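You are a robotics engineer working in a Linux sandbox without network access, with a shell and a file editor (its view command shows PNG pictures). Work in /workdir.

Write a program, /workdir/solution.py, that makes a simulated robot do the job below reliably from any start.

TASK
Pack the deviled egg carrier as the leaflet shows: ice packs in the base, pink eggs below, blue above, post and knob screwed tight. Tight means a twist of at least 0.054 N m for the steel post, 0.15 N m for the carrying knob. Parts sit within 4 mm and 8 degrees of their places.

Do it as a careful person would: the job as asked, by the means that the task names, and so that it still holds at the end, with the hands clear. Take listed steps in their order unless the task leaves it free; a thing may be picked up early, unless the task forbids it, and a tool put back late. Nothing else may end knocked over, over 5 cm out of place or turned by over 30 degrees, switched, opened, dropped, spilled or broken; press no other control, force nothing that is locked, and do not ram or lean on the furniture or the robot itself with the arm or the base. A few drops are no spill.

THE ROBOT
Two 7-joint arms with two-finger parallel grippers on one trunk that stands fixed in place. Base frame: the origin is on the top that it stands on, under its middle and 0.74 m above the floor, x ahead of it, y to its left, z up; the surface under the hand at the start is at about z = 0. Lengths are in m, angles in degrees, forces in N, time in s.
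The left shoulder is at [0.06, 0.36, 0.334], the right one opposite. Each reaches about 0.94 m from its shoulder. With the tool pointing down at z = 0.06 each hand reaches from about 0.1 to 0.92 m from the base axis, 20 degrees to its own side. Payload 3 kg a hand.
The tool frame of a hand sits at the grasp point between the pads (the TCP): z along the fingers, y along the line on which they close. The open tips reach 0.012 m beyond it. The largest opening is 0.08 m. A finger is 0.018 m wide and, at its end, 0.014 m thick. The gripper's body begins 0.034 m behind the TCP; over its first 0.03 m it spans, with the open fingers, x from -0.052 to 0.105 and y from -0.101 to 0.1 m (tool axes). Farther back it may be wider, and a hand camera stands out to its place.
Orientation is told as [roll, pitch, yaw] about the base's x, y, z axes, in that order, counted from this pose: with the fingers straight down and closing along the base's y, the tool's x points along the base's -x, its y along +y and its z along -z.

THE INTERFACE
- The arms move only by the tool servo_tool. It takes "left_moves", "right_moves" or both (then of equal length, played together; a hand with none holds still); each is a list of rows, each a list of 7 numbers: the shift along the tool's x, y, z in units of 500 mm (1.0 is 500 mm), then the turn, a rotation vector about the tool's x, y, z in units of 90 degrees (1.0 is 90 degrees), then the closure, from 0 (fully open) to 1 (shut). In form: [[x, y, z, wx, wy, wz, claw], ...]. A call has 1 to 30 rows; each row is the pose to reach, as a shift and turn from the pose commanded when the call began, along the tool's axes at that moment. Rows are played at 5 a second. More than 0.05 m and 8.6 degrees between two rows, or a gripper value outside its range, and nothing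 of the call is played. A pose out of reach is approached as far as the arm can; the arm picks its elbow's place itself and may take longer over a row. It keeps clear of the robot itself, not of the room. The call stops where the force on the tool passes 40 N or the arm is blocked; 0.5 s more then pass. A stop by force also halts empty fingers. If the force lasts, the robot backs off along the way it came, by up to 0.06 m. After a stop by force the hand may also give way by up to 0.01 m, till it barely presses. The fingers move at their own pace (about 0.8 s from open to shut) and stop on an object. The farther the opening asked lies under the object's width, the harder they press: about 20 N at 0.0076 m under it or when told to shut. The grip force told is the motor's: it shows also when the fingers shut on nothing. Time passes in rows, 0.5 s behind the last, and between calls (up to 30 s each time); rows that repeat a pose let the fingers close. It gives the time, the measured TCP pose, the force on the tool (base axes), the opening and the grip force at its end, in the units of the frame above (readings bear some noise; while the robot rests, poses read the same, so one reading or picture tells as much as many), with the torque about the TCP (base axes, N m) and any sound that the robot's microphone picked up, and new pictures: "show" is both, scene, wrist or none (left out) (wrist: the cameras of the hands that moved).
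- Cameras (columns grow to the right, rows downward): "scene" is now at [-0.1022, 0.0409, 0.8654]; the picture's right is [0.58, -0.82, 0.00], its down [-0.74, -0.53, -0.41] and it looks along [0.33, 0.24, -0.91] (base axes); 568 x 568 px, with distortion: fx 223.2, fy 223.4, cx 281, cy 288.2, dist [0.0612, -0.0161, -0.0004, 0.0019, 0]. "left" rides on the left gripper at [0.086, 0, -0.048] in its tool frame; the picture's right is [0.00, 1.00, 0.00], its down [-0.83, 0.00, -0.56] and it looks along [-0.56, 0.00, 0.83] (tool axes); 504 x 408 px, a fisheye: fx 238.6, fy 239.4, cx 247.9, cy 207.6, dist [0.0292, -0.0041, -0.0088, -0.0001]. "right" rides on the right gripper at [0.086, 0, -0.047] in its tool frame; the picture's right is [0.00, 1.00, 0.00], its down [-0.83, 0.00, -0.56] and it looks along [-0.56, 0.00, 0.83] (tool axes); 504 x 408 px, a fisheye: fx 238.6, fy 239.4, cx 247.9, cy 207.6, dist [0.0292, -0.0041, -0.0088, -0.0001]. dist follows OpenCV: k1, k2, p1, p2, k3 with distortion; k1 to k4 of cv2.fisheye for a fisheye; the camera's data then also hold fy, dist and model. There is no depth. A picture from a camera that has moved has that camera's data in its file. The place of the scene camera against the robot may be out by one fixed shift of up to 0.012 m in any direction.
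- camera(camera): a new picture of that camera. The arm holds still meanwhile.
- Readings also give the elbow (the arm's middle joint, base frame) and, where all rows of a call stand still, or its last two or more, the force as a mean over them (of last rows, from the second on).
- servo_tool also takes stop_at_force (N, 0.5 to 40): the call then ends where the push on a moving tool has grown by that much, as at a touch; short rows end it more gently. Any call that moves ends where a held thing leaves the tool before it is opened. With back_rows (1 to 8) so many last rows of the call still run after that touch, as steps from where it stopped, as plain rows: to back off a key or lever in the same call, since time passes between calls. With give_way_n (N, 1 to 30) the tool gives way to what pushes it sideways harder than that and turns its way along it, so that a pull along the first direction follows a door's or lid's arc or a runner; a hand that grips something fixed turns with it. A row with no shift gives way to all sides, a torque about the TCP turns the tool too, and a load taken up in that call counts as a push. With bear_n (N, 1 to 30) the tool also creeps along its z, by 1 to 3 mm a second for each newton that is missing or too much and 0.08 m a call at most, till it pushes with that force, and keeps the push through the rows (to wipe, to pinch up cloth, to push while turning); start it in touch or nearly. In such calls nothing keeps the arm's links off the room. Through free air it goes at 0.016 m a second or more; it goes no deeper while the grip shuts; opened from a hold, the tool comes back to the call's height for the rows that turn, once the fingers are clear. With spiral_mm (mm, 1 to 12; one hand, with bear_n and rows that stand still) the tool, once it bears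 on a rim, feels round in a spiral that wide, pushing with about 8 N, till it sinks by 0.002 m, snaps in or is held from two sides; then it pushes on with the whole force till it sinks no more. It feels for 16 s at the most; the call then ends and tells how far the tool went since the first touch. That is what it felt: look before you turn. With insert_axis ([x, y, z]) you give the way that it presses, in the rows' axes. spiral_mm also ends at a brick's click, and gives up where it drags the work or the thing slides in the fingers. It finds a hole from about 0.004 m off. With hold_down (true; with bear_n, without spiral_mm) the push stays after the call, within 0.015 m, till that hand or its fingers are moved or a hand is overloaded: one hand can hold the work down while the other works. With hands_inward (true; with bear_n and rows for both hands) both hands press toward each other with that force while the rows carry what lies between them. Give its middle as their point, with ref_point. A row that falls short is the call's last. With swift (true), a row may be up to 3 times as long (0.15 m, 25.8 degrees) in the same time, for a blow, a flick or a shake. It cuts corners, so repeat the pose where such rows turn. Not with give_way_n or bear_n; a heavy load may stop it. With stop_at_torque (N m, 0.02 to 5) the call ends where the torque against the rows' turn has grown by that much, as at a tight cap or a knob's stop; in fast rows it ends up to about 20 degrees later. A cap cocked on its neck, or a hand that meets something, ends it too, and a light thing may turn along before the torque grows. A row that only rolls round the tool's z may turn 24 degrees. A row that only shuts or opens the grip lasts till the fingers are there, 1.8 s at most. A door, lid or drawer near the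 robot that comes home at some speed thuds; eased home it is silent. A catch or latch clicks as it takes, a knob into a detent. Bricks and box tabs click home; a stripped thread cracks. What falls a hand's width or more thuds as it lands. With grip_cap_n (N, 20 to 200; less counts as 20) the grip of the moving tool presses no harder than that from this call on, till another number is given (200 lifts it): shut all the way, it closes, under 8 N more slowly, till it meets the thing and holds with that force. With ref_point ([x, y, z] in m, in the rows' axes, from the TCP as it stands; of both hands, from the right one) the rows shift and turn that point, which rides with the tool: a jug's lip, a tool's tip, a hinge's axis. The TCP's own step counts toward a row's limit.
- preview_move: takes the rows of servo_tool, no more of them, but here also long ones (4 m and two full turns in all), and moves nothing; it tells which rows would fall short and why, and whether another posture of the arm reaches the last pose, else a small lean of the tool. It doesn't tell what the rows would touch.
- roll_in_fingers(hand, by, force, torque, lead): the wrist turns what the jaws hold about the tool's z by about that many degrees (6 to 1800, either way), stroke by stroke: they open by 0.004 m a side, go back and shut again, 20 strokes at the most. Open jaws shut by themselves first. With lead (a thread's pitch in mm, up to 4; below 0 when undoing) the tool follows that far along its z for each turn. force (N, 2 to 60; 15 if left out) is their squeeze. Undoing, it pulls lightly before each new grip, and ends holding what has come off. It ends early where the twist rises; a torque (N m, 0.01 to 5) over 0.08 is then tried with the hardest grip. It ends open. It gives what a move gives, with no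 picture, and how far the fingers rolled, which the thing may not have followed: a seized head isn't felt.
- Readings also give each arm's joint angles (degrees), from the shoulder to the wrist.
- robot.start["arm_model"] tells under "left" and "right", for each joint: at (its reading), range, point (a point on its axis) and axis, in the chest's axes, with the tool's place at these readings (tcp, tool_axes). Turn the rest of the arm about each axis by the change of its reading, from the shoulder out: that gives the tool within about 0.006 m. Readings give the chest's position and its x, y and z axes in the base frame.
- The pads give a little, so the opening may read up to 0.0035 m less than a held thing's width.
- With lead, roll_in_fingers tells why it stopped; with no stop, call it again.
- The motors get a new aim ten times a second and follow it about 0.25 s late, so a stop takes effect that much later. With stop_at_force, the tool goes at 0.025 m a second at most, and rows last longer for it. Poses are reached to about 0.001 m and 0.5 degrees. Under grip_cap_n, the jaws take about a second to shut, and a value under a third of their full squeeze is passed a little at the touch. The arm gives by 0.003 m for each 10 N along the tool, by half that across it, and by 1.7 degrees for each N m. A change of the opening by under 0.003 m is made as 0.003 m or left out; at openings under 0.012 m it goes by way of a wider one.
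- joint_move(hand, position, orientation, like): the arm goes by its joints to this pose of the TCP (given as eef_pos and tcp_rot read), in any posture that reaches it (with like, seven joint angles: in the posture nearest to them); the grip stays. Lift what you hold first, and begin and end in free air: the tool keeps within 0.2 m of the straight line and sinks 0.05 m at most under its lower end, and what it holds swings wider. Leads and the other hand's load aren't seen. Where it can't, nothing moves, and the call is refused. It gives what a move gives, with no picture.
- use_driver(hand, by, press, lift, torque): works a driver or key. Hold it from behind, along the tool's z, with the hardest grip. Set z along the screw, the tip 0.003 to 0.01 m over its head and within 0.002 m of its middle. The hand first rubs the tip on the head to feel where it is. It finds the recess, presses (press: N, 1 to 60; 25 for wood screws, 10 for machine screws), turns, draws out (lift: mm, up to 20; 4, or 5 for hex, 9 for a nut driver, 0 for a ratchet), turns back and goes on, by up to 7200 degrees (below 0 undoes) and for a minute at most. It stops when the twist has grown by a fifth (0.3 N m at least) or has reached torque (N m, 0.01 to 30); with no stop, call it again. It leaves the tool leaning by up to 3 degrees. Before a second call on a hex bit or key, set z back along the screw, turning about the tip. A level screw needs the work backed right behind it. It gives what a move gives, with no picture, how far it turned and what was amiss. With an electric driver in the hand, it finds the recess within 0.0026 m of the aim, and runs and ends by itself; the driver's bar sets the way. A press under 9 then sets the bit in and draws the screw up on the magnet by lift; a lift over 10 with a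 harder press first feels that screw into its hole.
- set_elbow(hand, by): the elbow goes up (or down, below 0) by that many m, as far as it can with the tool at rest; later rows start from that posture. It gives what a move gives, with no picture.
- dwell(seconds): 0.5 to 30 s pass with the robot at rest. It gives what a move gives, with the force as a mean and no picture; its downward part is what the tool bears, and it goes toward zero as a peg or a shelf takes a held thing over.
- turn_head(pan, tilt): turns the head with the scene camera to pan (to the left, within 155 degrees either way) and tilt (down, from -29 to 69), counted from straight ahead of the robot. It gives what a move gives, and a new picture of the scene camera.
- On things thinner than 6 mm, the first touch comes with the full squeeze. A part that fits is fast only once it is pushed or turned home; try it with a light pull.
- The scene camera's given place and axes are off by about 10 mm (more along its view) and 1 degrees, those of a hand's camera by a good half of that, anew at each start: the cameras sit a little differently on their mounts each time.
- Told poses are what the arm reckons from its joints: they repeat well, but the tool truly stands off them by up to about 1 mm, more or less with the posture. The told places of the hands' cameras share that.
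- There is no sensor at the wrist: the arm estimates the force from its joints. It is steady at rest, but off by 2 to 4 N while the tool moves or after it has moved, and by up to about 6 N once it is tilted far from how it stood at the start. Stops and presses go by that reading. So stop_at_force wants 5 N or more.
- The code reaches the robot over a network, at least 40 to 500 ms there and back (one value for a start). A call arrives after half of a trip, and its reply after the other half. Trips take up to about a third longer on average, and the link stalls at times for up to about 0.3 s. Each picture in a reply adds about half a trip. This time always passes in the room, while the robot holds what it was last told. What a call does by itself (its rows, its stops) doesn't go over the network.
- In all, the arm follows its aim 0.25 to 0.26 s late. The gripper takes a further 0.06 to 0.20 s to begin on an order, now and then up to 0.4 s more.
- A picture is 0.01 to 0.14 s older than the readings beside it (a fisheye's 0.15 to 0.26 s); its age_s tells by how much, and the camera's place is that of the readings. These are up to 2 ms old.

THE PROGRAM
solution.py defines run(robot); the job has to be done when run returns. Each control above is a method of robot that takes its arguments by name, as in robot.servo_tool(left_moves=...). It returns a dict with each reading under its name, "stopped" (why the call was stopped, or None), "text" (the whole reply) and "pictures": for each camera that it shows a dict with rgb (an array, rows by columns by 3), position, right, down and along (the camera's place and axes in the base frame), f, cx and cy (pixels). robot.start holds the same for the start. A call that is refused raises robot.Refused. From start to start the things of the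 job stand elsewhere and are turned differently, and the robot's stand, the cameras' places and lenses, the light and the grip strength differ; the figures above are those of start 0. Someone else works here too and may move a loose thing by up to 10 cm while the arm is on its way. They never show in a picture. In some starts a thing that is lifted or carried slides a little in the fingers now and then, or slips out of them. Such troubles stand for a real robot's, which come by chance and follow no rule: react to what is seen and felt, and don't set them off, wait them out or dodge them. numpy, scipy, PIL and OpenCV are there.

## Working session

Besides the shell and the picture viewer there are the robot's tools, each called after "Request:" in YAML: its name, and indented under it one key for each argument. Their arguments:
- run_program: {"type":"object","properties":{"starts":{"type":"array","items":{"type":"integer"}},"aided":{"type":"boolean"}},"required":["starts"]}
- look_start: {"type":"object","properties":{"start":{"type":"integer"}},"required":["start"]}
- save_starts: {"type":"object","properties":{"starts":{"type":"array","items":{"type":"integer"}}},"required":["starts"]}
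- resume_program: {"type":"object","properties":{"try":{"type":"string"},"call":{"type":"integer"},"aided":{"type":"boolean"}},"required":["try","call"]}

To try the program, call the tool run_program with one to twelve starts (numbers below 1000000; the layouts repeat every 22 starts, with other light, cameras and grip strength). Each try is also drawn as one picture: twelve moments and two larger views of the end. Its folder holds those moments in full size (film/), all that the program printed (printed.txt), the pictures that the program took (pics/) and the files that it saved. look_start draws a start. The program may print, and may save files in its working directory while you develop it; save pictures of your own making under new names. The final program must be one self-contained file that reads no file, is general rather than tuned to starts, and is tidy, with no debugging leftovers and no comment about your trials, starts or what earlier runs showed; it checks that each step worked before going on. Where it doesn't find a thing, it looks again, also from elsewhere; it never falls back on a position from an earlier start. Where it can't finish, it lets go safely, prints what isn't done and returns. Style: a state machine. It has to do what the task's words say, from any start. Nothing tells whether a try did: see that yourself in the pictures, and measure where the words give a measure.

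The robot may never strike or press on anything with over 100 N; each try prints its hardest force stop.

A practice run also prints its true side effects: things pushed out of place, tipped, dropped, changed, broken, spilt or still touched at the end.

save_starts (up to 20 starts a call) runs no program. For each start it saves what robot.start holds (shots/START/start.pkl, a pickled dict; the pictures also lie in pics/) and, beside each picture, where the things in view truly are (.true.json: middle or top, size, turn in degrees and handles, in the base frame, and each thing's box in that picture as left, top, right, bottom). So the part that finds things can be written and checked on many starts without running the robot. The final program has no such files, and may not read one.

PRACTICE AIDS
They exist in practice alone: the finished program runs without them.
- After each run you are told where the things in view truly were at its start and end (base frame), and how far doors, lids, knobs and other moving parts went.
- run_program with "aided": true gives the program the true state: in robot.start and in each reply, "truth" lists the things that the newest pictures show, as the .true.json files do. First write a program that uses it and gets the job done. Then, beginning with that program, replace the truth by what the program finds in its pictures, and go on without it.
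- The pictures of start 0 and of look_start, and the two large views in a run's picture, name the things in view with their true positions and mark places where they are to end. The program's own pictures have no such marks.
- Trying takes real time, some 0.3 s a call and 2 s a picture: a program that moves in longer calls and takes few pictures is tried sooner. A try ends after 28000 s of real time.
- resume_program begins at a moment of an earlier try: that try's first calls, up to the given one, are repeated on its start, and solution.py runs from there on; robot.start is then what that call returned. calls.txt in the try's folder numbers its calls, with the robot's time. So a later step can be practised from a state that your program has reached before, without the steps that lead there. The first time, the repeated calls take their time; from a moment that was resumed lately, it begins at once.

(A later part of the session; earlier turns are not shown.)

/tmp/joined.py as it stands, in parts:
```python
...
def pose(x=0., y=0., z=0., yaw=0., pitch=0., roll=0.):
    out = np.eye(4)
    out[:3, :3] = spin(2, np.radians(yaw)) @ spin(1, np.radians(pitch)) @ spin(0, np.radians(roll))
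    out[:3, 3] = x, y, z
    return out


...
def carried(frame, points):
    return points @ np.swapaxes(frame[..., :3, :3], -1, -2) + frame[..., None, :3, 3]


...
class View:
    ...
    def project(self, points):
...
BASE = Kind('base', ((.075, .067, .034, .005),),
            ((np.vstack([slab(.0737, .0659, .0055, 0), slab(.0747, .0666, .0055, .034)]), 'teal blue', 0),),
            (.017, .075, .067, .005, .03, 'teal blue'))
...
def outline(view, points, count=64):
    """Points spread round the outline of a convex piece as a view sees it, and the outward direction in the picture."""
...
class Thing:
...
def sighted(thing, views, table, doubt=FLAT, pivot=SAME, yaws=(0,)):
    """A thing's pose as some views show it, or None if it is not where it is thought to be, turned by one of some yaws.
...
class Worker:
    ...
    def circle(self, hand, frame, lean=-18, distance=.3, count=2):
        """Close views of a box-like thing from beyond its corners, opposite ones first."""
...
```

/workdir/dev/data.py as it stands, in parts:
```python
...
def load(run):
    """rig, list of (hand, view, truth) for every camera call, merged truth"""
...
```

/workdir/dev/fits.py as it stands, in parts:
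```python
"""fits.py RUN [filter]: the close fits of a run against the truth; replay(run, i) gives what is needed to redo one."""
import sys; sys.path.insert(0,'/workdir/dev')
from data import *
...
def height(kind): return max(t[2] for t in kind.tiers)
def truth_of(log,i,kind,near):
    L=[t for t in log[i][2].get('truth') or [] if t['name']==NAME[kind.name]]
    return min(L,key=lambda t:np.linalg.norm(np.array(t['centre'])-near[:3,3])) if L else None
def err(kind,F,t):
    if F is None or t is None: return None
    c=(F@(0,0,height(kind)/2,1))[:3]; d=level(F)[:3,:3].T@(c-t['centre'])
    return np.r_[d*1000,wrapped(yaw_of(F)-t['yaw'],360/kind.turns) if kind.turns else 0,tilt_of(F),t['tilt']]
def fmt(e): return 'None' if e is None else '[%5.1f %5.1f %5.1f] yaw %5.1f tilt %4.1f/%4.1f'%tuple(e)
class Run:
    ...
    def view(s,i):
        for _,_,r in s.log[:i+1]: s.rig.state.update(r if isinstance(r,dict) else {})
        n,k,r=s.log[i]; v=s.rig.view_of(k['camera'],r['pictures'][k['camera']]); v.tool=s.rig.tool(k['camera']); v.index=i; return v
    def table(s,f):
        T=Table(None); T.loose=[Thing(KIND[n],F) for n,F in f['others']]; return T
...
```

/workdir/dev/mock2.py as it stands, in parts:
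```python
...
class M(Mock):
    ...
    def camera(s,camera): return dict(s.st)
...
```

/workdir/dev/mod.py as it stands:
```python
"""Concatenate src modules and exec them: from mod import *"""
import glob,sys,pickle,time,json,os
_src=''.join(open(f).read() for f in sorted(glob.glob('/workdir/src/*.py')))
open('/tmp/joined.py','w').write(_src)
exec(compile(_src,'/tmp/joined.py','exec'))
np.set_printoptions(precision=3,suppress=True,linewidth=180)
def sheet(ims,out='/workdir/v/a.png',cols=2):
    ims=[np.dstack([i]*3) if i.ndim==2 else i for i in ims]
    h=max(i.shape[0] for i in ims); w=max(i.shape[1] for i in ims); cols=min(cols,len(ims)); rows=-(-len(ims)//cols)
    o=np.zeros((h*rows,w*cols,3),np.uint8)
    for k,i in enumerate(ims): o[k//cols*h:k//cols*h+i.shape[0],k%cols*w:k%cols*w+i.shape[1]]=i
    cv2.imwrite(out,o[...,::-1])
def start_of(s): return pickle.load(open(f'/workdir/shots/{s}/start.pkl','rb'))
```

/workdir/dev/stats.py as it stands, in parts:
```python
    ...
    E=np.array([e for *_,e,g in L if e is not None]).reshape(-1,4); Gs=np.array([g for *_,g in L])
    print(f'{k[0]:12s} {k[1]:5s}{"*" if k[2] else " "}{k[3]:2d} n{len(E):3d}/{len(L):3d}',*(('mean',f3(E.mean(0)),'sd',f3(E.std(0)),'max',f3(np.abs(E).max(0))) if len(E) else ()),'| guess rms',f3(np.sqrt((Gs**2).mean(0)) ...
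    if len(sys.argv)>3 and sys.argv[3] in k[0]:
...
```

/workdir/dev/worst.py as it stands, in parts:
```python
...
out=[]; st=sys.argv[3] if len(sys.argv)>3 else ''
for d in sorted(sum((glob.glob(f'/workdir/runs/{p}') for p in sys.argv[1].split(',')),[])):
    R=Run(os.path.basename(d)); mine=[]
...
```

View /workdir/v/a.png

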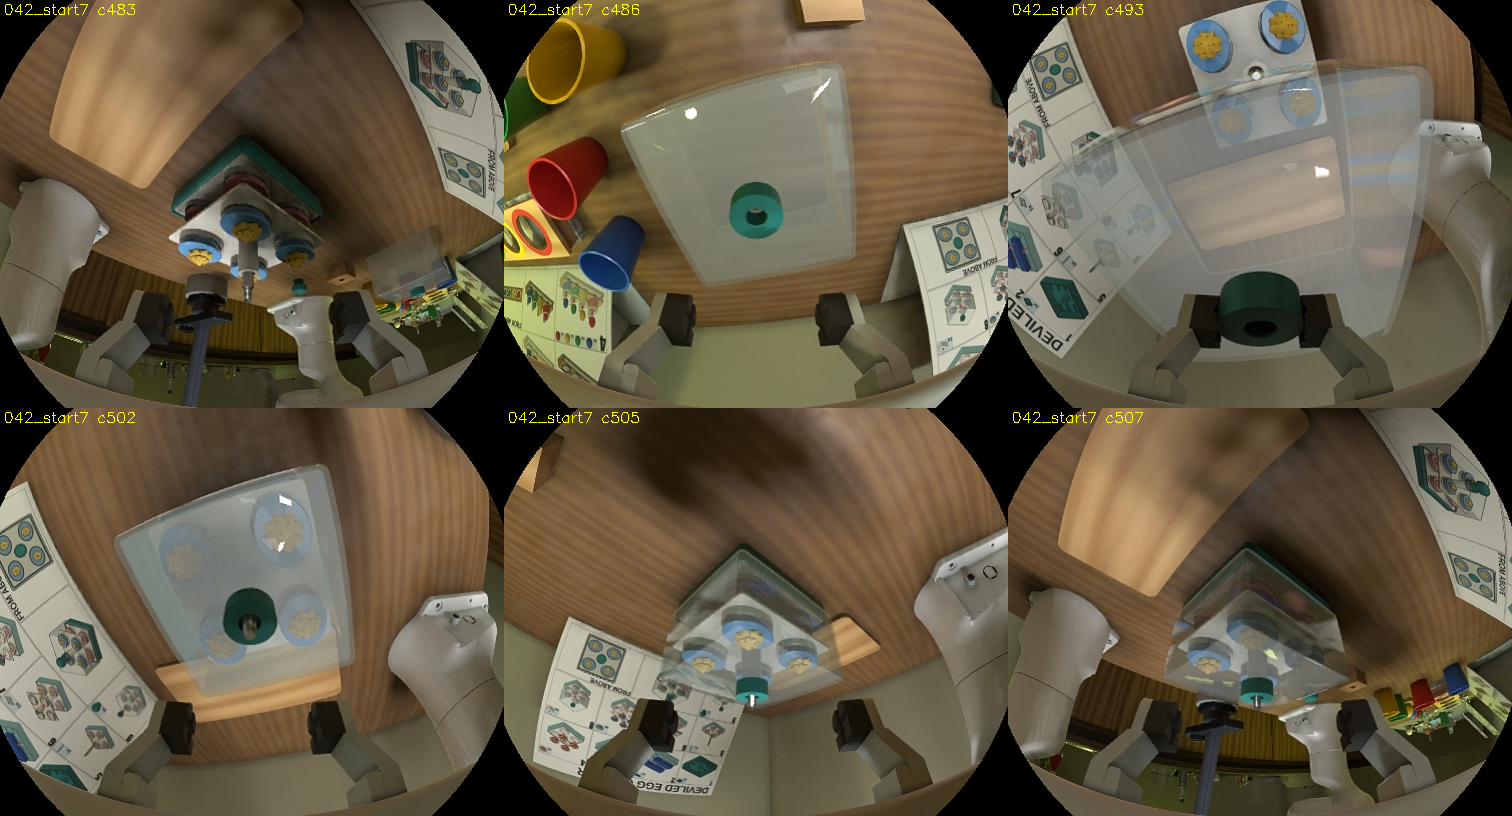

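```bash
cd /workdir; export OMP_NUM_THREADS=1; python3 dev/stats.py '042_*' base,cover,tray | cut -c1-170; python3 dev/worst.py '042_*' base '' 6 1
```

```text
in_hand      base   0 n 14/ 14 mean  -0.0  -1.7  -0.6  -0.5 sd   0.6   1.7   0.4   0.7 max   1.0   4.4   1.4   1.7 | guess rms   0.3   2.2   0.6   0.2
in_hand      cover  0 n 15/ 16 mean   0.2   0.6  -0.5   0.1 sd   1.1   1.1   0.9   2.1 max   3.1   4.5   2.3   7.5 | guess rms   1.3   2.0   0.8   2.8
in_hand      tray   0 n 12/ 12 mean   0.2   0.2   0.0  -0.3 sd   0.3   0.7   0.8   0.3 max   0.8   1.0   2.1   0.8 | guess rms   0.4   0.7   1.0   0.3
in_hand      tray   9 n 18/ 18 mean   0.2   0.2  -0.1  -0.3 sd   0.6   0.6   0.5   0.5 max   1.2   1.4   1.3   1.1 | guess rms   0.9   0.6   0.4   3.5
look_at_seat base   0 n 19/ 19 mean  -0.6  -0.2  -0.3  -0.2 sd   1.3   0.6   0.1   0.3 max   4.6   1.1   0.5   0.7 | guess rms   1.6   1.4   0.2   1.1
look_at_seat base * 0 n  6/  6 mean  -0.4  -0.4  -0.4  -0.0 sd   0.7   0.9   0.1   0.3 max   1.2   1.7   0.5   0.4 | guess rms   0.8   1.4   0.4   3.7
look_at_seat base * 9 n  7/  7 mean  -0.5  -0.3   0.2   0.1 sd   2.2   1.2   0.2   0.6 max   3.8   2.4   0.6   1.0 | guess rms   1.6   0.6   0.3   0.6
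look_at_seat base *14 n  2/  6 mean  -2.2  -0.9   0.3  -0.3 sd   2.4   0.6   0.1   0.1 max   4.5   1.5   0.4   0.4 | guess rms   2.1   2.2   0.3   5.2
look_at_seat cover* 0 n  2/  2 mean  -0.5   0.6  -1.5  -0.8 sd   0.1   0.1   0.7   0.5 max   0.7   0.7   2.2   1.3 | guess rms   3.3   0.6   7.1  10.1
look_at_seat tray   0 n 41/ 41 mean   0.1   0.3   0.1  -0.0 sd   0.8   0.4   0.3   0.2 max   1.9   1.0   0.6   0.6 | guess rms   1.1   0.6   0.3   0.3
look_at_seat tray * 0 n  7/  7 mean  -0.2  -0.1   0.8   0.1 sd   0.6   0.6   0.5   0.3 max   1.0   0.8   1.6   0.4 | guess rms   0.7   0.9   0.4   0.3
look_at_seat tray * 9 n  5/  5 mean  -0.4  -0.4   0.4   0.1 sd   0.2   0.3   0.4   0.4 max   0.8   0.9   1.1   0.6 | guess rms   1.8   1.1   0.4   4.1
look_for_gui base   0 n 25/ 25 mean  -0.6   0.5  -0.2   0.0 sd   1.1   0.7   0.1   0.6 max   3.6   2.2   0.6   2.3 | guess rms   1.4   0.8   0.3   0.3
look_for_gui base   9 n  7/  7 mean  -0.6   0.8   0.2  -0.2 sd   2.0   0.9   0.2   0.8 max   3.8   2.6   0.5   1.4 | guess rms   1.8   0.7   0.3   0.5
look_for_gui base  14 n  0/  8 | guess rms   2.1   1.7   0.3   0.6
look_for_gui tray   0 n 47/ 47 mean   0.0   0.4   0.1  -0.1 sd   1.0   0.4   0.3   0.3 max   3.1   1.4   0.7   0.9 | guess rms   0.9   0.6   0.3   0.3
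press        base   0 n 34/ 34 mean   0.6  -0.8  -0.4   0.1 sd   0.7   1.7   0.2   0.4 max   2.1   4.8   0.9   0.9 | guess rms   1.2   1.7   0.4   0.5
put          base   0 n  7/  7 mean  -0.0  -1.0  -0.1  -0.1 sd   0.7   0.9   0.1   0.5 max   1.1   2.6   0.3   1.0 | guess rms   0.8   2.6   0.0   0.8
put          tray   9 n  2/  2 mean  -0.2  -0.1  -0.0  -0.2 sd   0.4   0.4   0.1   0.4 max   0.5   0.5   0.2   0.6 | guess rms   1.2   0.0   0.0   1.0
screw        tray   9 n 12/ 12 mean   0.5   0.1   0.2   0.0 sd   0.5   0.5   0.2   0.3 max   1.5   1.0   0.5   0.5 | guess rms   0.5   1.1   0.3   1.2
square_up    base *14 n  8/  8 mean   0.0  -0.9   0.2   0.2 sd   1.8   1.3   0.2   0.9 max   3.1   2.9   0.5   1.5 | guess rms   1.2   0.8   0.3   0.8
square_up    tray *14 n  6/  6 mean   0.3   0.1   0.3   0.0 sd   0.4   0.3   0.1   0.2 max   0.8   0.5   0.5   0.4 | guess rms   2.0   1.4   0.3   1.3
take         base   0 n  7/  7 mean  -0.4  -1.4  -0.3   0.0 sd   0.5   1.6   0.1   0.3 max   1.1   3.9   0.6   0.5 | guess rms   0.7   0.6   0.3   0.4
take         cover  0 n  8/  8 mean   0.1   0.1  -0.8  -0.1 sd   0.7   0.5   0.2   0.3 max   1.2   0.9   1.0   0.7 | guess rms   0.7   0.4   1.2   0.6
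take         tray   0 n 15/ 15 mean   0.2   0.2   0.1   0.1 sd   0.6   0.7   0.2   0.3 max   1.4   1.4   0.6   0.5 | guess rms   0.6   0.6   0.2   0.3
```

View /workdir/v/a.png

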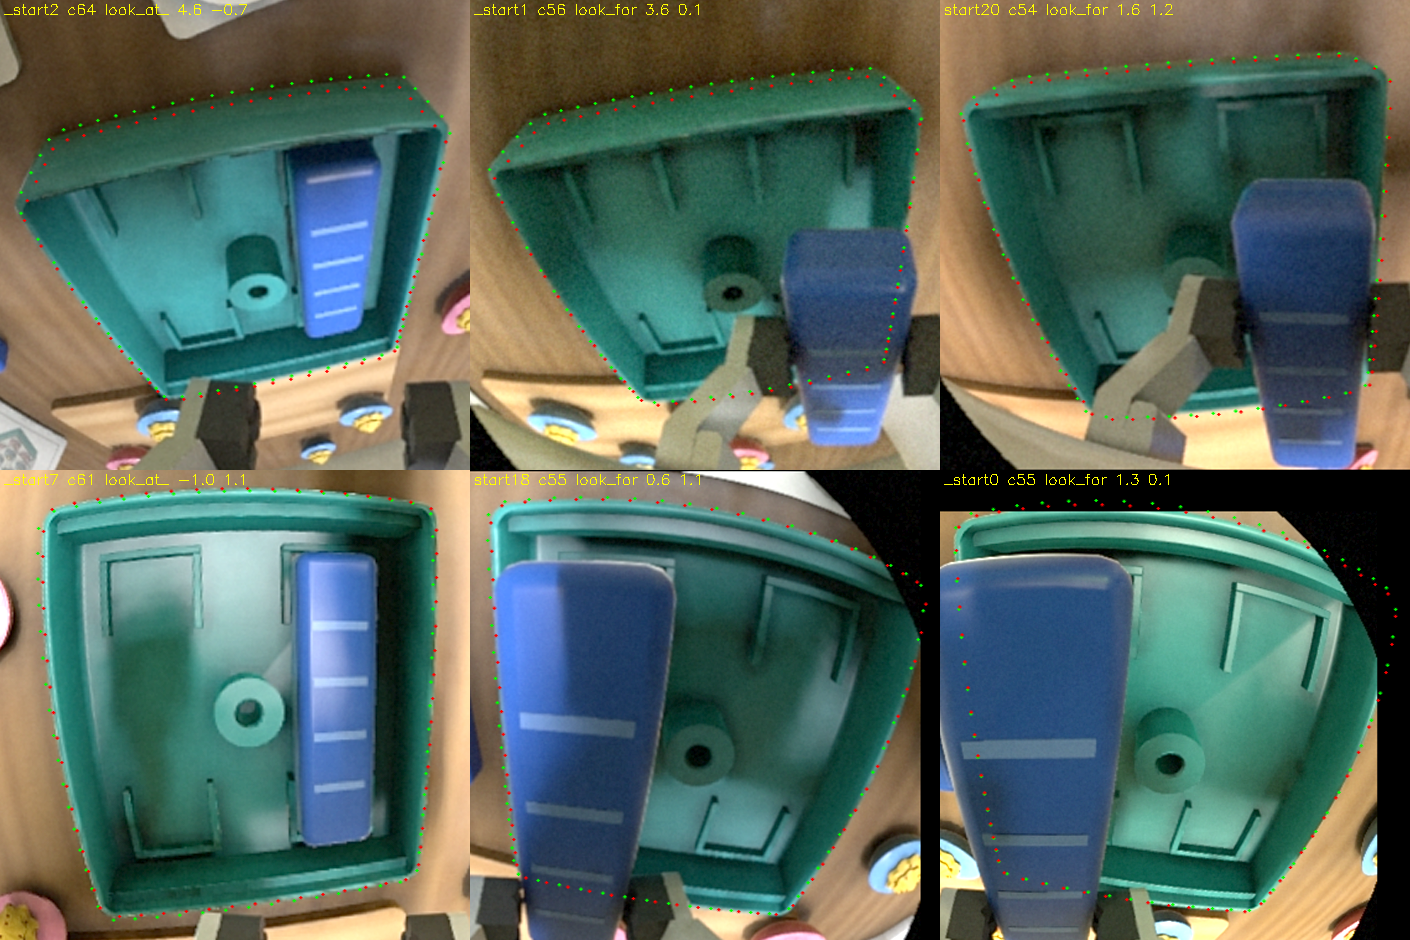

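```bash
cd /workdir; export OMP_NUM_THREADS=1; cat > dev/bench.py <<'E'
"""cases(kinds): logged close fits with their views and truth; bench(cases, fn) prints error statistics of fn(thing, views, table, f)"""
import sys; sys.path.insert(0,'/workdir/dev')
from fits import *
import collections
def cases(runs,kinds,states=None):
    out=[]
    for d in sorted(sum((glob.glob(f'/workdir/runs/{p}') for p in runs.split(',')),[])):
        R=Run(os.path.basename(d)); seen={}; at=0
        for f in R.fits:
            if not f['views'] or f['views'][0] is None or f['state']=='survey' or not any(k in f['kind'] for k in kinds) or (states and f['state'] not in states): continue
            i=f['views'][-1]; kind=KIND[f['kind']]; t=truth_of(R.log,i,kind,f['guess'])
            if t is None or np.linalg.norm(np.array(t['centre'])-(f['guess']@(0,0,height(kind)/2,1))[:3])>.02: continue
            for j in f['views']:
                if j not in seen: seen[j]=R.view(j)
            out.append(dict(f,run=d[-7:].strip('_'),t=t,V=[seen[j] for j in f['views']],T=R.table(f),i=i))
    return out
def true_frame(c):
    t=c['t']; return pose(*t['centre'][:2],t['centre'][2]-height(KIND[c['kind']])/2,t['yaw'])
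def bench(C,fn,title='',worst=0):
    G=collections.defaultdict(list); A=[]
    for c in C:
        kind=KIND[c['kind']]; out=fn(c); e=err(kind,out,c['t']); c['new']=out
        s=np.sign((np.linalg.inv(c['guess'])@np.r_[c['V'][-1].place,1])[:2]); sg=np.r_[s,1,1]
        G[(c['state'][:12],c['kind'].split()[-1],len(c['V'])>1,c['step'] if c['step'] in (9,14,15,16) and c['state']!='take' else 0)].append(None if e is None else e[:4]*sg)
        A.append((99 if e is None else np.hypot(*e[:2]),c['run'],c['i'],c['state'],e))
    f3=lambda a:' '.join('%4.1f'%x for x in a); print('==',title)
    for k,L in sorted(G.items()):
        E=np.array([e for e in L if e is not None]).reshape(-1,4)
        print(f'{k[0]:12s} {k[1]:5s}{"*" if k[2] else " "}{k[3]:2d} n{len(E):3d}/{len(L):3d}',*(('mean',f3(E.mean(0)),'rms',f3(np.sqrt((E**2).mean(0))),'max',f3(np.abs(E).max(0))) if len(E) else ()))
    for a in sorted([a for a in A if a[0]<99],key=lambda a:-a[0])[:worst]: print('   ',a[1:4],fmt(a[4]))
def with_kind(kind):
    return lambda c: sighted(Thing(kind,c['guess']),c['V'],c['T'],*c['args'],**c['kw'])
def crops(C,kind,size=470,key='new'):
    out=[]
    for c in C:
        v=c['V'][-1]; T=true_frame(c); P=np.vstack([v.project(outline(v,carried(T,p))[0]) for p,*_ in kind.outlines])
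        lo,hi=P.min(0)-12,P.max(0)+12; sc=size/(hi-lo).max(); m=(lo+hi)/2; M=np.array([[sc,0,size/2-m[0]*sc],[0,sc,size/2-m[1]*sc]])
        im=cv2.warpAffine(v.rgb,M,(size,size),flags=cv2.INTER_CUBIC); im=np.uint8(255*(im/max(np.percentile(im,99),1)).clip(0,1)**.75)
        for F,col in ((T,(0,255,0)),(c.get(key),(255,0,0))):
            for p,*_ in kind.outlines if F is not None else ():
                for q in v.project(outline(v,carried(F,p))[0]): cv2.circle(im,tuple(np.int32((M@np.r_[q,1])*16)),16,col,-1,cv2.LINE_AA,4)
        e=err(kind,c.get(key),c['t']); cv2.putText(im,f"{c['run']} c{c['i']} {c['state'][:8]} "+('None' if e is None else '%.1f %.1f %.1f %.1f'%tuple(e[:4])),(3,14),0,.5,(255,255,0)); out.append(im)
    sheet(out,cols=3)
E
cat > /tmp/b1.py <<'E'
import sys; sys.path.insert(0,'/workdir/dev')
from bench import *
import dataclasses
C=cases('042_*',['base'])
for lo,w in ((.06,.2),(.1,.35),(.05,.5)):
    for c in C:
        for v in c['V']: v.looks['cool']=((np.float32(v.camera.wood[0])-v.tint[...,0]-lo)/w).clip(0,1).astype(np.float32)
    K=dataclasses.replace(BASE,outlines=((BASE.outlines[0][0],'cool',0),))
    bench(C,with_kind(K),f'{lo} {w}',3)
E
time python3 /tmp/b1.py
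```

```text
== 0.06 0.2
in_hand      base   0 n 14/ 14 mean  0.1 -0.3 -0.6 -0.1 rms  0.6  0.7  0.7  0.2 max  0.8  1.5  1.4  0.6
look_at_seat base   0 n 19/ 19 mean -0.1 -0.1 -0.2 -0.2 rms  0.7  0.6  0.2  0.3 max  1.6  1.2  0.5  0.5
look_at_seat base * 0 n  6/  6 mean -0.5 -0.4 -0.4  0.0 rms  0.6  0.8  0.4  0.3 max  1.1  1.4  0.6  0.6
look_at_seat base * 9 n  7/  7 mean -0.4 -0.3  0.3 -0.1 rms  0.8  0.8  0.4  0.5 max  1.4  1.8  0.7  0.9
look_at_seat base *14 n  6/  6 mean -0.4 -0.1  0.2 -0.2 rms  1.1  1.5  0.3  0.5 max  1.3  2.3  0.6  0.8
look_for_gui base   0 n 25/ 25 mean -0.2  0.2 -0.2  0.0 rms  0.8  0.7  0.3  0.4 max  1.8  2.2  0.5  0.6
look_for_gui base   9 n  7/  7 mean  0.0  0.1  0.2  0.0 rms  0.8  0.7  0.3  0.3 max  1.2  1.2  0.6  0.5
look_for_gui base  14 n  0/  8
press        base   0 n 34/ 34 mean  0.8 -0.1 -0.3  0.0 rms  1.1  0.8  0.4  0.3 max  2.2  1.6  0.9  0.7
put          base   0 n  7/  7 mean -0.1 -0.1 -0.1 -0.0 rms  0.7  0.4  0.2  0.4 max  1.1  0.7  0.3  0.5
square_up    base *14 n  8/  8 mean -0.0 -0.4  0.3  0.1 rms  0.6  1.0  0.4  0.5 max  1.3  1.9  0.6  0.9
take         base   0 n  7/  7 mean -0.3 -0.5 -0.3  0.0 rms  0.7  0.9  0.3  0.4 max  1.1  1.5  0.5  0.6
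    ('start7', 507, 'look_at_seat') [ -1.3   2.3  -0.1] yaw  -0.2 tilt  0.0/ 0.0
    ('start18', 392, 'look_at_seat') [  1.2   2.1   0.6] yaw  -0.8 tilt  0.0/ 0.0
    ('start0', 139, 'look_for_guide') [  1.0  -2.2  -0.4] yaw   0.5 tilt  0.0/ 0.0
== 0.1 0.35
in_hand      base   0 n 14/ 14 mean -0.0 -0.6 -0.6 -0.2 rms  0.6  1.1  0.7  0.4 max  0.9  2.6  1.3  1.0
look_at_seat base   0 n 19/ 19 mean -0.2 -0.2 -0.3 -0.2 rms  0.7  0.5  0.3  0.4 max  1.6  1.2  0.5  0.6
look_at_seat base * 0 n  6/  6 mean -0.5 -0.3 -0.4  0.0 rms  0.6  0.7  0.4  0.4 max  1.0  1.2  0.6  0.6
look_at_seat base * 9 n  7/  7 mean -0.4 -0.1  0.3 -0.1 rms  0.8  0.5  0.4  0.5 max  1.3  1.0  0.7  0.7
look_at_seat base *14 n  6/  6 mean -1.1  0.0  0.2  0.1 rms  2.4  1.3  0.3  0.6 max  5.2  2.4  0.5  0.9
look_for_gui base   0 n 25/ 25 mean -0.3  0.3 -0.2 -0.0 rms  0.8  0.7  0.3  0.4 max  1.8  2.2  0.6  0.7
look_for_gui base   9 n  7/  7 mean  0.3  0.6  0.2  0.2 rms  1.1  1.2  0.3  0.9 max  2.1  2.6  0.5  1.5
look_for_gui base  14 n  0/  8
press        base   0 n 34/ 34 mean  0.7 -0.1 -0.3  0.1 rms  1.1  0.8  0.4  0.3 max  2.2  1.5  0.9  0.8
put          base   0 n  7/  7 mean  0.0 -0.4 -0.1 -0.2 rms  0.7  0.6  0.2  0.6 max  1.1  1.3  0.3  1.1
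square_up    base *14 n  8/  8 mean  0.2 -0.3  0.3  0.0 rms  0.7  0.9  0.4  0.4 max  1.3  1.3  0.6  0.6
take         base   0 n  7/  7 mean -0.2 -0.7 -0.3  0.0 rms  0.7  1.1  0.3  0.4 max  1.1  1.7  0.6  0.7
    ('start7', 507, 'look_at_seat') [ -5.2   1.6  -0.1] yaw   0.8 tilt  0.0/ 0.0
    ('start18', 392, 'look_at_seat') [  1.3   2.4   0.5] yaw  -0.6 tilt  0.0/ 0.0
    ('start3', 286, 'look_for_guide') [  0.3  -2.6   0.3] yaw  -0.0 tilt  0.0/ 0.0
== 0.05 0.5
in_hand      base   0 n 14/ 14 mean  0.0 -0.5 -0.6 -0.1 rms  0.6  0.9  0.7  0.2 max  0.7  1.6  1.5  0.5
look_at_seat base   0 n 19/ 19 mean -0.2 -0.2 -0.3 -0.2 rms  0.7  0.6  0.3  0.4 max  1.6  1.2  0.5  0.6
look_at_seat base * 0 n  6/  6 mean -0.5 -0.3 -0.4  0.1 rms  0.6  0.7  0.4  0.4 max  1.0  1.2  0.6  0.7
look_at_seat base * 9 n  7/  7 mean -0.4 -0.1  0.3 -0.1 rms  0.7  0.5  0.4  0.4 max  1.2  0.9  0.7  0.7
look_at_seat base *14 n  6/  6 mean -0.2 -0.0  0.2 -0.3 rms  1.3  1.3  0.3  0.6 max  1.9  2.2  0.5  0.8
look_for_gui base   0 n 25/ 25 mean -0.3  0.4 -0.2 -0.0 rms  0.8  0.7  0.3  0.4 max  1.8  2.2  0.6  0.8
look_for_gui base   9 n  7/  7 mean -0.3  0.3  0.2  0.1 rms  1.6  1.2  0.3  0.9 max  3.3  2.5  0.5  1.5
look_for_gui base  14 n  0/  8
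press        base   0 n 34/ 34 mean  0.7 -0.2 -0.3  0.1 rms  1.0  0.9  0.4  0.4 max  2.1  1.7  0.9  0.8
put          base   0 n  7/  7 mean -0.0 -0.5 -0.1 -0.2 rms  0.7  0.7  0.2  0.6 max  1.1  1.4  0.3  1.2
square_up    base *14 n  8/  8 mean  0.3 -0.3  0.3  0.0 rms  0.7  0.8  0.4  0.3 max  1.3  1.3  0.6  0.5
take         base   0 n  7/  7 mean -0.2 -0.8 -0.3  0.1 rms  0.7  1.2  0.3  0.4 max  1.1  2.0  0.6  0.8
    ('start7', 384, 'look_for_guide') [ -3.3   0.3  -0.0] yaw  -1.0 tilt  0.0/ 0.0
    ('start3', 286, 'look_for_guide') [ -1.3  -2.5   0.3] yaw   0.1 tilt  0.0/ 0.0
    ('start18', 392, 'look_at_seat') [  1.3   2.2   0.5] yaw  -0.8 tilt  0.0/ 0.0
real	0m20.371s
user	0m17.225s
sys	0m1.604s
```

```bash
cd /workdir; export OMP_NUM_THREADS=1; cat dev/packs.py; python3 dev/packs.py 042_start1 042_start2 | cut -c1-200 | head -50; head -24 runs/042_start1/notes.txt | cut -c1-150
```

```text
import sys,pickle,glob,numpy as np
for run in sys.argv[1:]:
  for d in sorted(glob.glob(f'/workdir/runs/{run}')):
    L=pickle.load(open(d+'/log.pkl','rb')); N=pickle.load(open(d+'/dev.pkl','rb'))['notes']; print(d[-12:]); last=None; ev=[(i,1,n[8:75]) for i,n in N if ('pack' in n or 'base' in n) and 'not ' not in n and 'trouble' not in n and 'in place' not in n]
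    for i,(n,k,r) in enumerate(L[:260]):
        T=not isinstance(r,str) and r.get('truth')
        if n!='camera' or not T: continue
        b=[t for t in T if 'base' in t['name']]
        if not b: continue
        b=b[0]; y=np.radians(b['yaw']); R=np.array([[np.cos(y),np.sin(y)],[-np.sin(y),np.cos(y)]])
        P=sorted([(*(R@(np.array(t['centre'])-b['centre'])[:2]*1000).round().astype(int).tolist(),round(t['centre'][2]*1000),round((t['yaw']-b['yaw']+90)%180-90),round(t['tilt'])) for t in T if 'ice' in t['name'] and np.hypot(*(np.array(t['centre'])-b['centre'])[:2])<.06 and t['centre'][2]<.035],key=lambda p:p[1])
        if P and (last is None or len(P)>len(last) or (len(P)==len(last) and np.abs(np.array(P)-last).max()>1)): ev.append((i,0,'      true '+str(P))); last=np.array(P)
    for e in sorted(ev)[:12]: print(' ',e[0],e[2])
s/042_start1
  42  PLAN right ice pack at [ 0.349  0.134 -0.   ] lean 0 width 0.029 c
  63       true [(-6, -33, 19, 0, 3)]
  63  PLAN right ice pack at [ 0.428  0.094 -0.   ] lean 12 width 0.029 
  81       true [(-5, -34, 19, 0, 3), (-5, 34, 19, 0, 3)]
  81  PLAN right base at [ 0.225  0.151 -0.   ] lean 0 width 0.024 cost 
  95       true [(-4, -33, 19, 0, 3), (-3, 34, 19, 0, 3)]
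  95  base is set down elsewhere
  109       true [(-7, -35, 19, 0, 3), (-3, 34, 19, 0, 3)]
  123       true [(-9, -36, 19, 0, 3), (-3, 33, 19, 0, 3)]
  174       true [(-8, -33, 19, 0, 3), (-3, 34, 19, -1, 3)]
  211       true [(-6, -36, 19, 0, 3), (-4, 33, 19, 0, 3)]
s/042_start2
  45  PLAN right ice pack at [ 0.42   0.422 -0.   ] lean 15 width 0.029 
  64       true [(3, -33, 19, 0, 3)]
  64  PLAN left ice pack at [ 0.472  0.42  -0.   ] lean 12 width 0.029 c
  85  PLAN left ice pack at [0.159 0.719 0.   ] lean 15 width 0.029 cost
  85  ice pack is set down elsewhere
  103       true [(3, -34, 19, 0, 3), (2, 33, 19, 0, 3)]
  103  PLAN left base at [ 0.303  0.439 -0.   ] lean 20 width 0.024 cost 
  120  base is set down elsewhere
  134       true [(8, -35, 19, 0, 3), (1, 33, 19, 1, 3)]
  42    75 s  PLAN right ice pack at [ 0.349  0.134 -0.   ] lean 0 width 0.029 cost 0.6 
  63   114 s     off by [3.9 0.2 1. ] mm, turned 0.3, tilted 3.9 True
  63   114 s     off by [3.9 0.2 1. ] mm, turned 0.3, tilted 3.9 True
  63   114 s  ice pack is in place
  63   114 s  PLAN right ice pack at [ 0.428  0.094 -0.   ] lean 12 width 0.029 cost 1.9 
  81   137 s     off by [-0.6 -0.7  0.8] mm, turned -0.1, tilted 2.0 True
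  81   137 s     off by [-0.6 -0.7  0.8] mm, turned -0.1, tilted 2.0 True
  81   137 s  ice pack is in place
  81   137 s  PLAN right base at [ 0.225  0.151 -0.   ] lean 0 width 0.024 cost 0.3 to [0.34 0.13]
  95   157 s  base is set down elsewhere
  95   157 s  PLAN right tray at [ 0.394 -0.068  0.   ] lean 0 width 0.021 cost 0.1 
 107   190 s  trouble in press: an ice pack stays caught on an edge
 107   190 s  PLAN right tray at [ 0.394 -0.068  0.   ] lean 0 width 0.021 cost 0.1 
 118   219 s  trouble in press: an ice pack stays caught on an edge
 147   264 s  PLAN left tray at [ 0.393 -0.067 -0.   ] lean 0 width 0.021 cost 0.2 
 158   299 s  trouble in press: an ice pack stays caught on an edge
 158   299 s  PLAN left tray at [ 0.393 -0.067 -0.   ] lean 0 width 0.021 cost 0.2 
 169   324 s  trouble in press: an ice pack stays caught on an edge
 198   368 s  PLAN right tray at [ 0.393 -0.068  0.   ] lean 0 width 0.021 cost 0.1 
 209   406 s  trouble in press: an ice pack stays caught on an edge
 209   406 s  PLAN right tray at [ 0.393 -0.068  0.   ] lean 0 width 0.021 cost 0.1 
 220   435 s  trouble in press: an ice pack stays caught on an edge
 248   477 s  PLAN left tray at [ 0.393 -0.068 -0.   ] lean 0 width 0.021 cost 0.1 
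 259   514 s  trouble in press: an ice pack stays caught on an edge
```

```bash
cd /workdir; export OMP_NUM_THREADS=1; cat > /tmp/pk.py <<'E'
import sys,pickle,glob,numpy as np,os
S=set();Rr=set()
for d in sorted(glob.glob('/workdir/runs/0[234]*')):
    if not os.path.exists(d+'/log.pkl'): continue
    L=pickle.load(open(d+'/log.pkl','rb'))
    for n,k,r in L[:300]:
        T=not isinstance(r,str) and r.get('truth')
        if n!='camera' or not T: continue
        b=[t for t in T if 'base' in t['name']]
        if not b or b[0]['centre'][2]>.0185: continue
        b=b[0]; y=np.radians(b['yaw']); R=np.array([[np.cos(y),np.sin(y)],[-np.sin(y),np.cos(y)]])
        for t in T:
            if 'ice' in t['name'] and np.hypot(*(np.array(t['centre'])-b['centre'])[:2])<.06 and .012<t['centre'][2]<.0225:
                p=R@(np.array(t['centre'])-b['centre'])[:2]*1000
                (S if t['centre'][2]<.017 else Rr).add((d[-11:],round(p[0],1),round(p[1],1),round(t['centre'][2]*1000,1),round((t['yaw']-b['yaw']+90)%180-90,1),round(t['tilt'],1)))
print(t)
A=np.array([s[1:] for s in S]); print(len(A),'seated |x|',np.percentile(np.abs(A[:,0]),[50,80,90,97,100]),'|y|',np.percentile(np.abs(A[:,1]),[0,5,50,95,100]),'yaw',np.abs(A[:,3]).max())
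for r in sorted(Rr,key=lambda r:abs(r[1]))[:14]: print(r)
E
python3 /tmp/pk.py; python3 dev/calls.py 042_start1 96 107 | cut -c1-210;  python3 dev/calls.py 042_start2 121 134 | cut -c1-210
```

```text
{'name': 'carrying knob', 'centre': [0.091, -0.091, 0.017], 'size': [0.038, 0.038, 0.033], 'yaw': 3.0, 'tilt': 0, 'foot_top_z': [0.0, 0.033]}
113 seated |x| [0.6   1.    1.    1.464 1.6  ] |y| [33.  33.  34.  35.  35.2] yaw 1.0
('031_start18', np.float64(0.0), np.float64(34.0), 19.0, 0.0, 12)
('031_start18', np.float64(-0.4), np.float64(35.0), 19.0, 0.0, 12)
('/031_start0', np.float64(0.5), np.float64(-31.0), 22.0, 1.0, 13)
('/042_start2', np.float64(0.6), np.float64(33.0), 19.0, 0.0, 3)
('042_start18', np.float64(-0.6), np.float64(-33.0), 19.0, 0.0, 3)
('042_start20', np.float64(0.8), np.float64(33.0), 19.0, 0.0, 12)
('042_start18', np.float64(-0.8), np.float64(-33.0), 19.0, 0.0, 3)
('/042_start2', np.float64(1.0), np.float64(33.0), 19.0, 0.0, 3)
('031_start18', np.float64(1.0), np.float64(-35.0), 19.0, 1.0, 12)
('042_start17', np.float64(1.2), np.float64(33.0), 19.0, 0.0, 3)
('/031_start2', np.float64(1.3), np.float64(33.1), 19.0, 1.0, 12)
('/042_start2', np.float64(1.4), np.float64(33.0), 19.0, 1.0, 3)
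('/042_start2', np.float64(1.4), np.float64(34.0), 19.0, 0.0, 3)
('/027_start0', np.float64(1.6), np.float64(33.0), 19.0, 0.0, 3)
96 161 servo r 1r [0, 0, 0] w0  p [339.9, 129.6, 100.1] [0.1, -0.3, 11.5] F [0.7, 2.5, -2.1] w0.0 g31.6  
97 164 joint r  p [304.4, 129.0, 112.9] [-0.1, -0.2, 105.5] F [2.5, -0.3, -1.4] w0.0 g31.3  
98 cam
99 165 joint r  p [302.0, 127.0, 62.2] [0.1, 0.1, 105.9] F [0.4, 0.8, -0.7] w0.0 g32.3  
100 167 servo r 5r [-1, 0, 26] w0 stop7.0 p [302.2, 129.0, 41.1] [-0.1, -0.1, 106.4] F [0.6, 1.7, -1.0] w0.0 g31.8 stopped in row 5 (right hand): the force on the tool changed by as muc 
101 168 servo r 4r [1, 1, 5] w0 stop7.0 p [300.9, 128.7, 41.0] [-0.3, -0.2, 106.5] F [0.8, 1.2, -0.4] w0.0 g31.4 stopped in row 4 (right hand): the force on the tool changed by as muc 
102 175 servo r 28r [0, 0, 0] w0 bear3 inse[0.003490651415223732, 0.005235931932136122, 0.9999801999887294] p [301.3, 128.7, 40.8] [-0.1, -0.2, 106.1] F [-0.2, 0.0, 3.5] w0.0 g32.0  
103 181 servo r 28r [0, 0, 0] w0 bear3 inse[0.003490651415223732, 0.005235931932136122, 0.9999801999887294] p [300.8, 128.5, 40.9] [-0.3, -0.3, 106.5] F [0.8, -2.9, 4.7] w0.0 g31.5  
104 187 servo r 28r [0, 0, 0] w0 bear3 inse[0.003490651415223732, 0.005235931932136122, 0.9999801999887294] p [302.5, 128.6, 40.9] [-0.4, 0.2, 106.5] F [3.7, -2.3, 4.9] w0.0 g31.9  
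105 188 servo r 1r [0, 0, 0] w0  p [302.4, 128.6, 40.9] [-0.4, 0.1, 106.5] F [3.7, -2.2, 4.8] w0.0 g32.1  
106 190 servo r 4r [0, 0, -30] w0  p [301.2, 129.1, 69.2] [-0.3, 0.2, 106.6] F [1.0, 0.8, -1.0] w0.0 g31.9  
107 190 joint r  p [302.0, 128.5, 115.8] [-0.3, 0.1, 106.6] F [0.8, 1.5, -1.2] w0.0 g31.8  
121 218 servo l 1r [0, 0, 0] w0  p [435.0, 454.3, 94.5] [0.1, 20.0, 9.2] F [2.5, 0.5, 0.3] w0.0 g16.0  
122 220 joint l  p [375.8, 450.3, 113.4] [0.1, 0.0, -31.2] F [1.1, -0.1, 0.4] w0.0 g15.8  
123 cam
124 222 joint l  p [378.0, 451.3, 62.4] [0.1, 0.1, -31.0] F [0.7, 0.0, 2.1] w0.0 g15.7  
125 223 servo l 5r [0, 0, 26] w0 stop7.0 p [378.9, 451.4, 42.3] [0.0, 0.1, -30.5] F [0.5, 0.7, 0.6] w0.0 g16.0 stopped in row 4 (left hand): the force on the tool changed by as much 
126 225 servo l 4r [0, 0, 6] w0 stop7.0 p [378.9, 451.3, 42.3] [0.0, 0.1, -30.5] F [0.4, 0.7, 0.6] w0.0 g16.0 stopped in row 4 (left hand): the force on the tool changed by as much 
127 231 servo l 28r [0, 0, 0] w0 bear3 inse[-0.0017453283658983088, -0.0, 0.9999984769132877] p [379.2, 451.0, 42.2] [0.1, 0.1, -30.5] F [1.4, 0.2, 4.0] w0.0 g16.1  
128 237 servo l 28r [0, 0, 0] w0 bear3 inse[-0.0017453283658983088, -0.0, 0.9999984769132877] p [378.5, 451.9, 42.0] [-0.2, -0.4, -30.6] F [0.7, -1.6, 0.9] w0.0 g16.2  
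129 243 servo l 28r [-1, 0, 0] w0 bear3 inse[-0.0017453283658983088, -0.0, 0.9999984769132877] p [378.9, 451.0, 42.2] [0.1, 0.4, -30.6] F [1.8, -0.8, 1.1] w0.0 g16.0  
130 244 servo l 1r [0, 0, 0] w0  p [378.8, 451.0, 42.2] [0.1, 0.4, -30.6] F [1.7, -0.9, 1.1] w0.0 g16.2  
131 246 servo l 3r [0, 0, -30] w0  p [378.2, 450.8, 71.8] [0.1, 0.4, -30.6] F [0.4, 0.2, 0.5] w0.0 g15.6  
132 247 joint l  p [378.9, 450.8, 117.6] [0.1, 0.3, -30.5] F [1.4, -0.9, 1.0] w0.0 g16.0  
133 250 joint l  p [378.2, 451.6, 112.6] [-0.2, -0.1, -30.6] F [2.9, -2.0, 2.2] w0.0 g15.9  
134 cam
```

```bash
cd /workdir; export OMP_NUM_THREADS=1; python3 dev/packs.py 042_start0 042_start3 042_start7 042_start13 042_start17 042_start18 042_start20 | grep -v "set down" | cut -c1-90; python3 dev/calls.py 042_start1 55 63 | cut -c1-210
```

```text
s/042_start0
  45  PLAN left ice pack at [ 0.469  0.419 -0.   ] lean 0 width 0.029 co
  62       true [(0, 34, 16, 0, 0)]
  62  PLAN left ice pack at [ 0.414  0.417 -0.   ] lean 15 width 0.029 c
  79       true [(-2, -33, 16, 0, 0), (0, 34, 16, 0, 0)]
  96  PLAN left base at [ 0.301  0.432 -0.   ] lean 20 width 0.024 cost 
s/042_start3
  44  PLAN left ice pack at [ 0.412  0.447 -0.   ] lean 15 width 0.029 c
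  60       true [(0, -33, 16, 0, 0)]
  60  PLAN left ice pack at [ 0.469  0.441 -0.   ] lean 12 width 0.029 c
  77       true [(0, -33, 16, 0, 0), (2, 35, 16, 0, 0)]
  96  PLAN left base at [ 0.295  0.446 -0.   ] lean 20 width 0.024 cost 
  111       true [(0, -33, 16, 0, 0), (0, 35, 16, 0, 0)]
  146       true [(0, -35, 16, 0, 0), (0, 33, 16, 0, 0)]
s/042_start7
  42  PLAN right ice pack at [ 0.135  0.12  -0.   ] lean 15 width 0.029 
  61       true [(-1, -33, 16, 0, 0)]
  61  PLAN right ice pack at [ 0.474  0.146 -0.   ] lean 12 width 0.029 
  77       true [(-1, -33, 16, 0, 0), (1, 33, 16, 0, 0)]
  134       true [(1, -33, 16, 0, 0), (1, 33, 16, 0, 0)]
  143       true [(1, -33, 16, 0, 0), (1, 35, 16, 0, 0)]
/042_start13
  42  PLAN right ice pack at [ 0.376  0.12  -0.   ] lean 0 width 0.029 c
  61       true [(0, -33, 16, 0, 0)]
  61  PLAN right ice pack at [ 0.468  0.112 -0.   ] lean 12 width 0.029 
  78       true [(0, -33, 16, 0, 0), (-2, 33, 19, 0, 3)]
  96  PLAN right base at [ 0.25   0.138 -0.   ] lean 0 width 0.024 cost 
  133       true [(0, -34, 16, 0, 0), (-8, 33, 19, 0, 3)]
  198       true [(0, -34, 16, 0, 0), (-10, 32, 19, 0, 3)]
  235       true [(1, -34, 16, 0, 0), (-6, 33, 19, 0, 3)]
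/042_start17
  44  PLAN right ice pack at [ 0.356  0.095 -0.   ] lean 12 width 0.029 
  65       true [(0, -33, 16, 0, 0)]
  65  PLAN right ice pack at [ 0.427  0.086 -0.   ] lean 12 width 0.029 
  82       true [(0, -33, 16, 0, 0), (1, 33, 19, 0, 3)]
  142       true [(1, -33, 16, 0, 0), (-1, 33, 16, 0, 0)]
/042_start18
  42  PLAN right ice pack at [ 0.476  0.16  -0.   ] lean 12 width 0.029 
  61       true [(0, 33, 16, 0, 0)]
  61  PLAN right ice pack at [ 0.406  0.127 -0.   ] lean 19 width 0.029 
  78       true [(-1, -33, 19, 0, 3), (-1, 33, 16, 0, 0)]
  78  PLAN right base at [ 0.294  0.145 -0.   ] lean 0 width 0.024 cost 
  117       true [(0, -34, 16, 0, 0), (0, 33, 16, 0, 0)]
/042_start20
  44  PLAN left ice pack at [ 0.413  0.527 -0.   ] lean 15 width 0.029 c
  62       true [(-3, -33, 19, 0, 3)]
  62  PLAN left ice pack at [ 0.473  0.545 -0.   ] lean 19 width 0.029 c
  79       true [(-3, -33, 19, 0, 3), (1, 33, 19, 0, 12)]
  79  PLAN left base at [ 0.269  0.558 -0.   ] lean 10 width 0.024 cost 
  93       true [(-2, -33, 19, 0, 3), (-1, 33, 16, 1, 0)]
  105       true [(1, -35, 16, 1, 0), (-1, 33, 16, 1, 0)]
55 104 joint r  p [198.1, 121.2, 80.8] [15.2, -0.2, 94.1] F [0.5, 0.9, -1.6] w29.3 g43.9  
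56 cam
57 105 servo r 1r [-4, 0, 0] w0  p [199.2, 126.0, 81.0] [15.1, -0.1, 94.5] F [1.1, 1.0, -2.8] w29.3 g44.0  
58 108 servo r 6r [1, -12, 49] w0 stop7.0 p [198.6, 125.3, 35.0] [14.4, -0.4, 94.9] F [1.2, 1.6, -2.2] w29.3 g43.7 stopped in row 6 (right hand): the force on the tool changed by as muc 
59 109 servo r 3r [0, -1, 4] w0 stop7.0 p [197.8, 126.3, 32.9] [15.0, -1.1, 94.6] F [2.1, -0.2, 3.0] w29.3 g43.9  
60 111 servo r 1r [0, 0, 0] w34  p [197.6, 126.4, 32.8] [15.0, -1.2, 94.7] F [1.8, -0.1, -2.9] w34.3 g0.1  
61 113 servo r 4r [0, 0, -30] w34  p [205.3, 126.6, 59.4] [15.4, -0.1, 94.6] F [1.0, 0.4, -2.1] w34.2 g0.1  
62 114 joint r  p [217.6, 126.5, 105.5] [15.0, -1.0, 94.6] F [1.1, 0.1, -1.1] w34.2 g0.0  
63 cam
```

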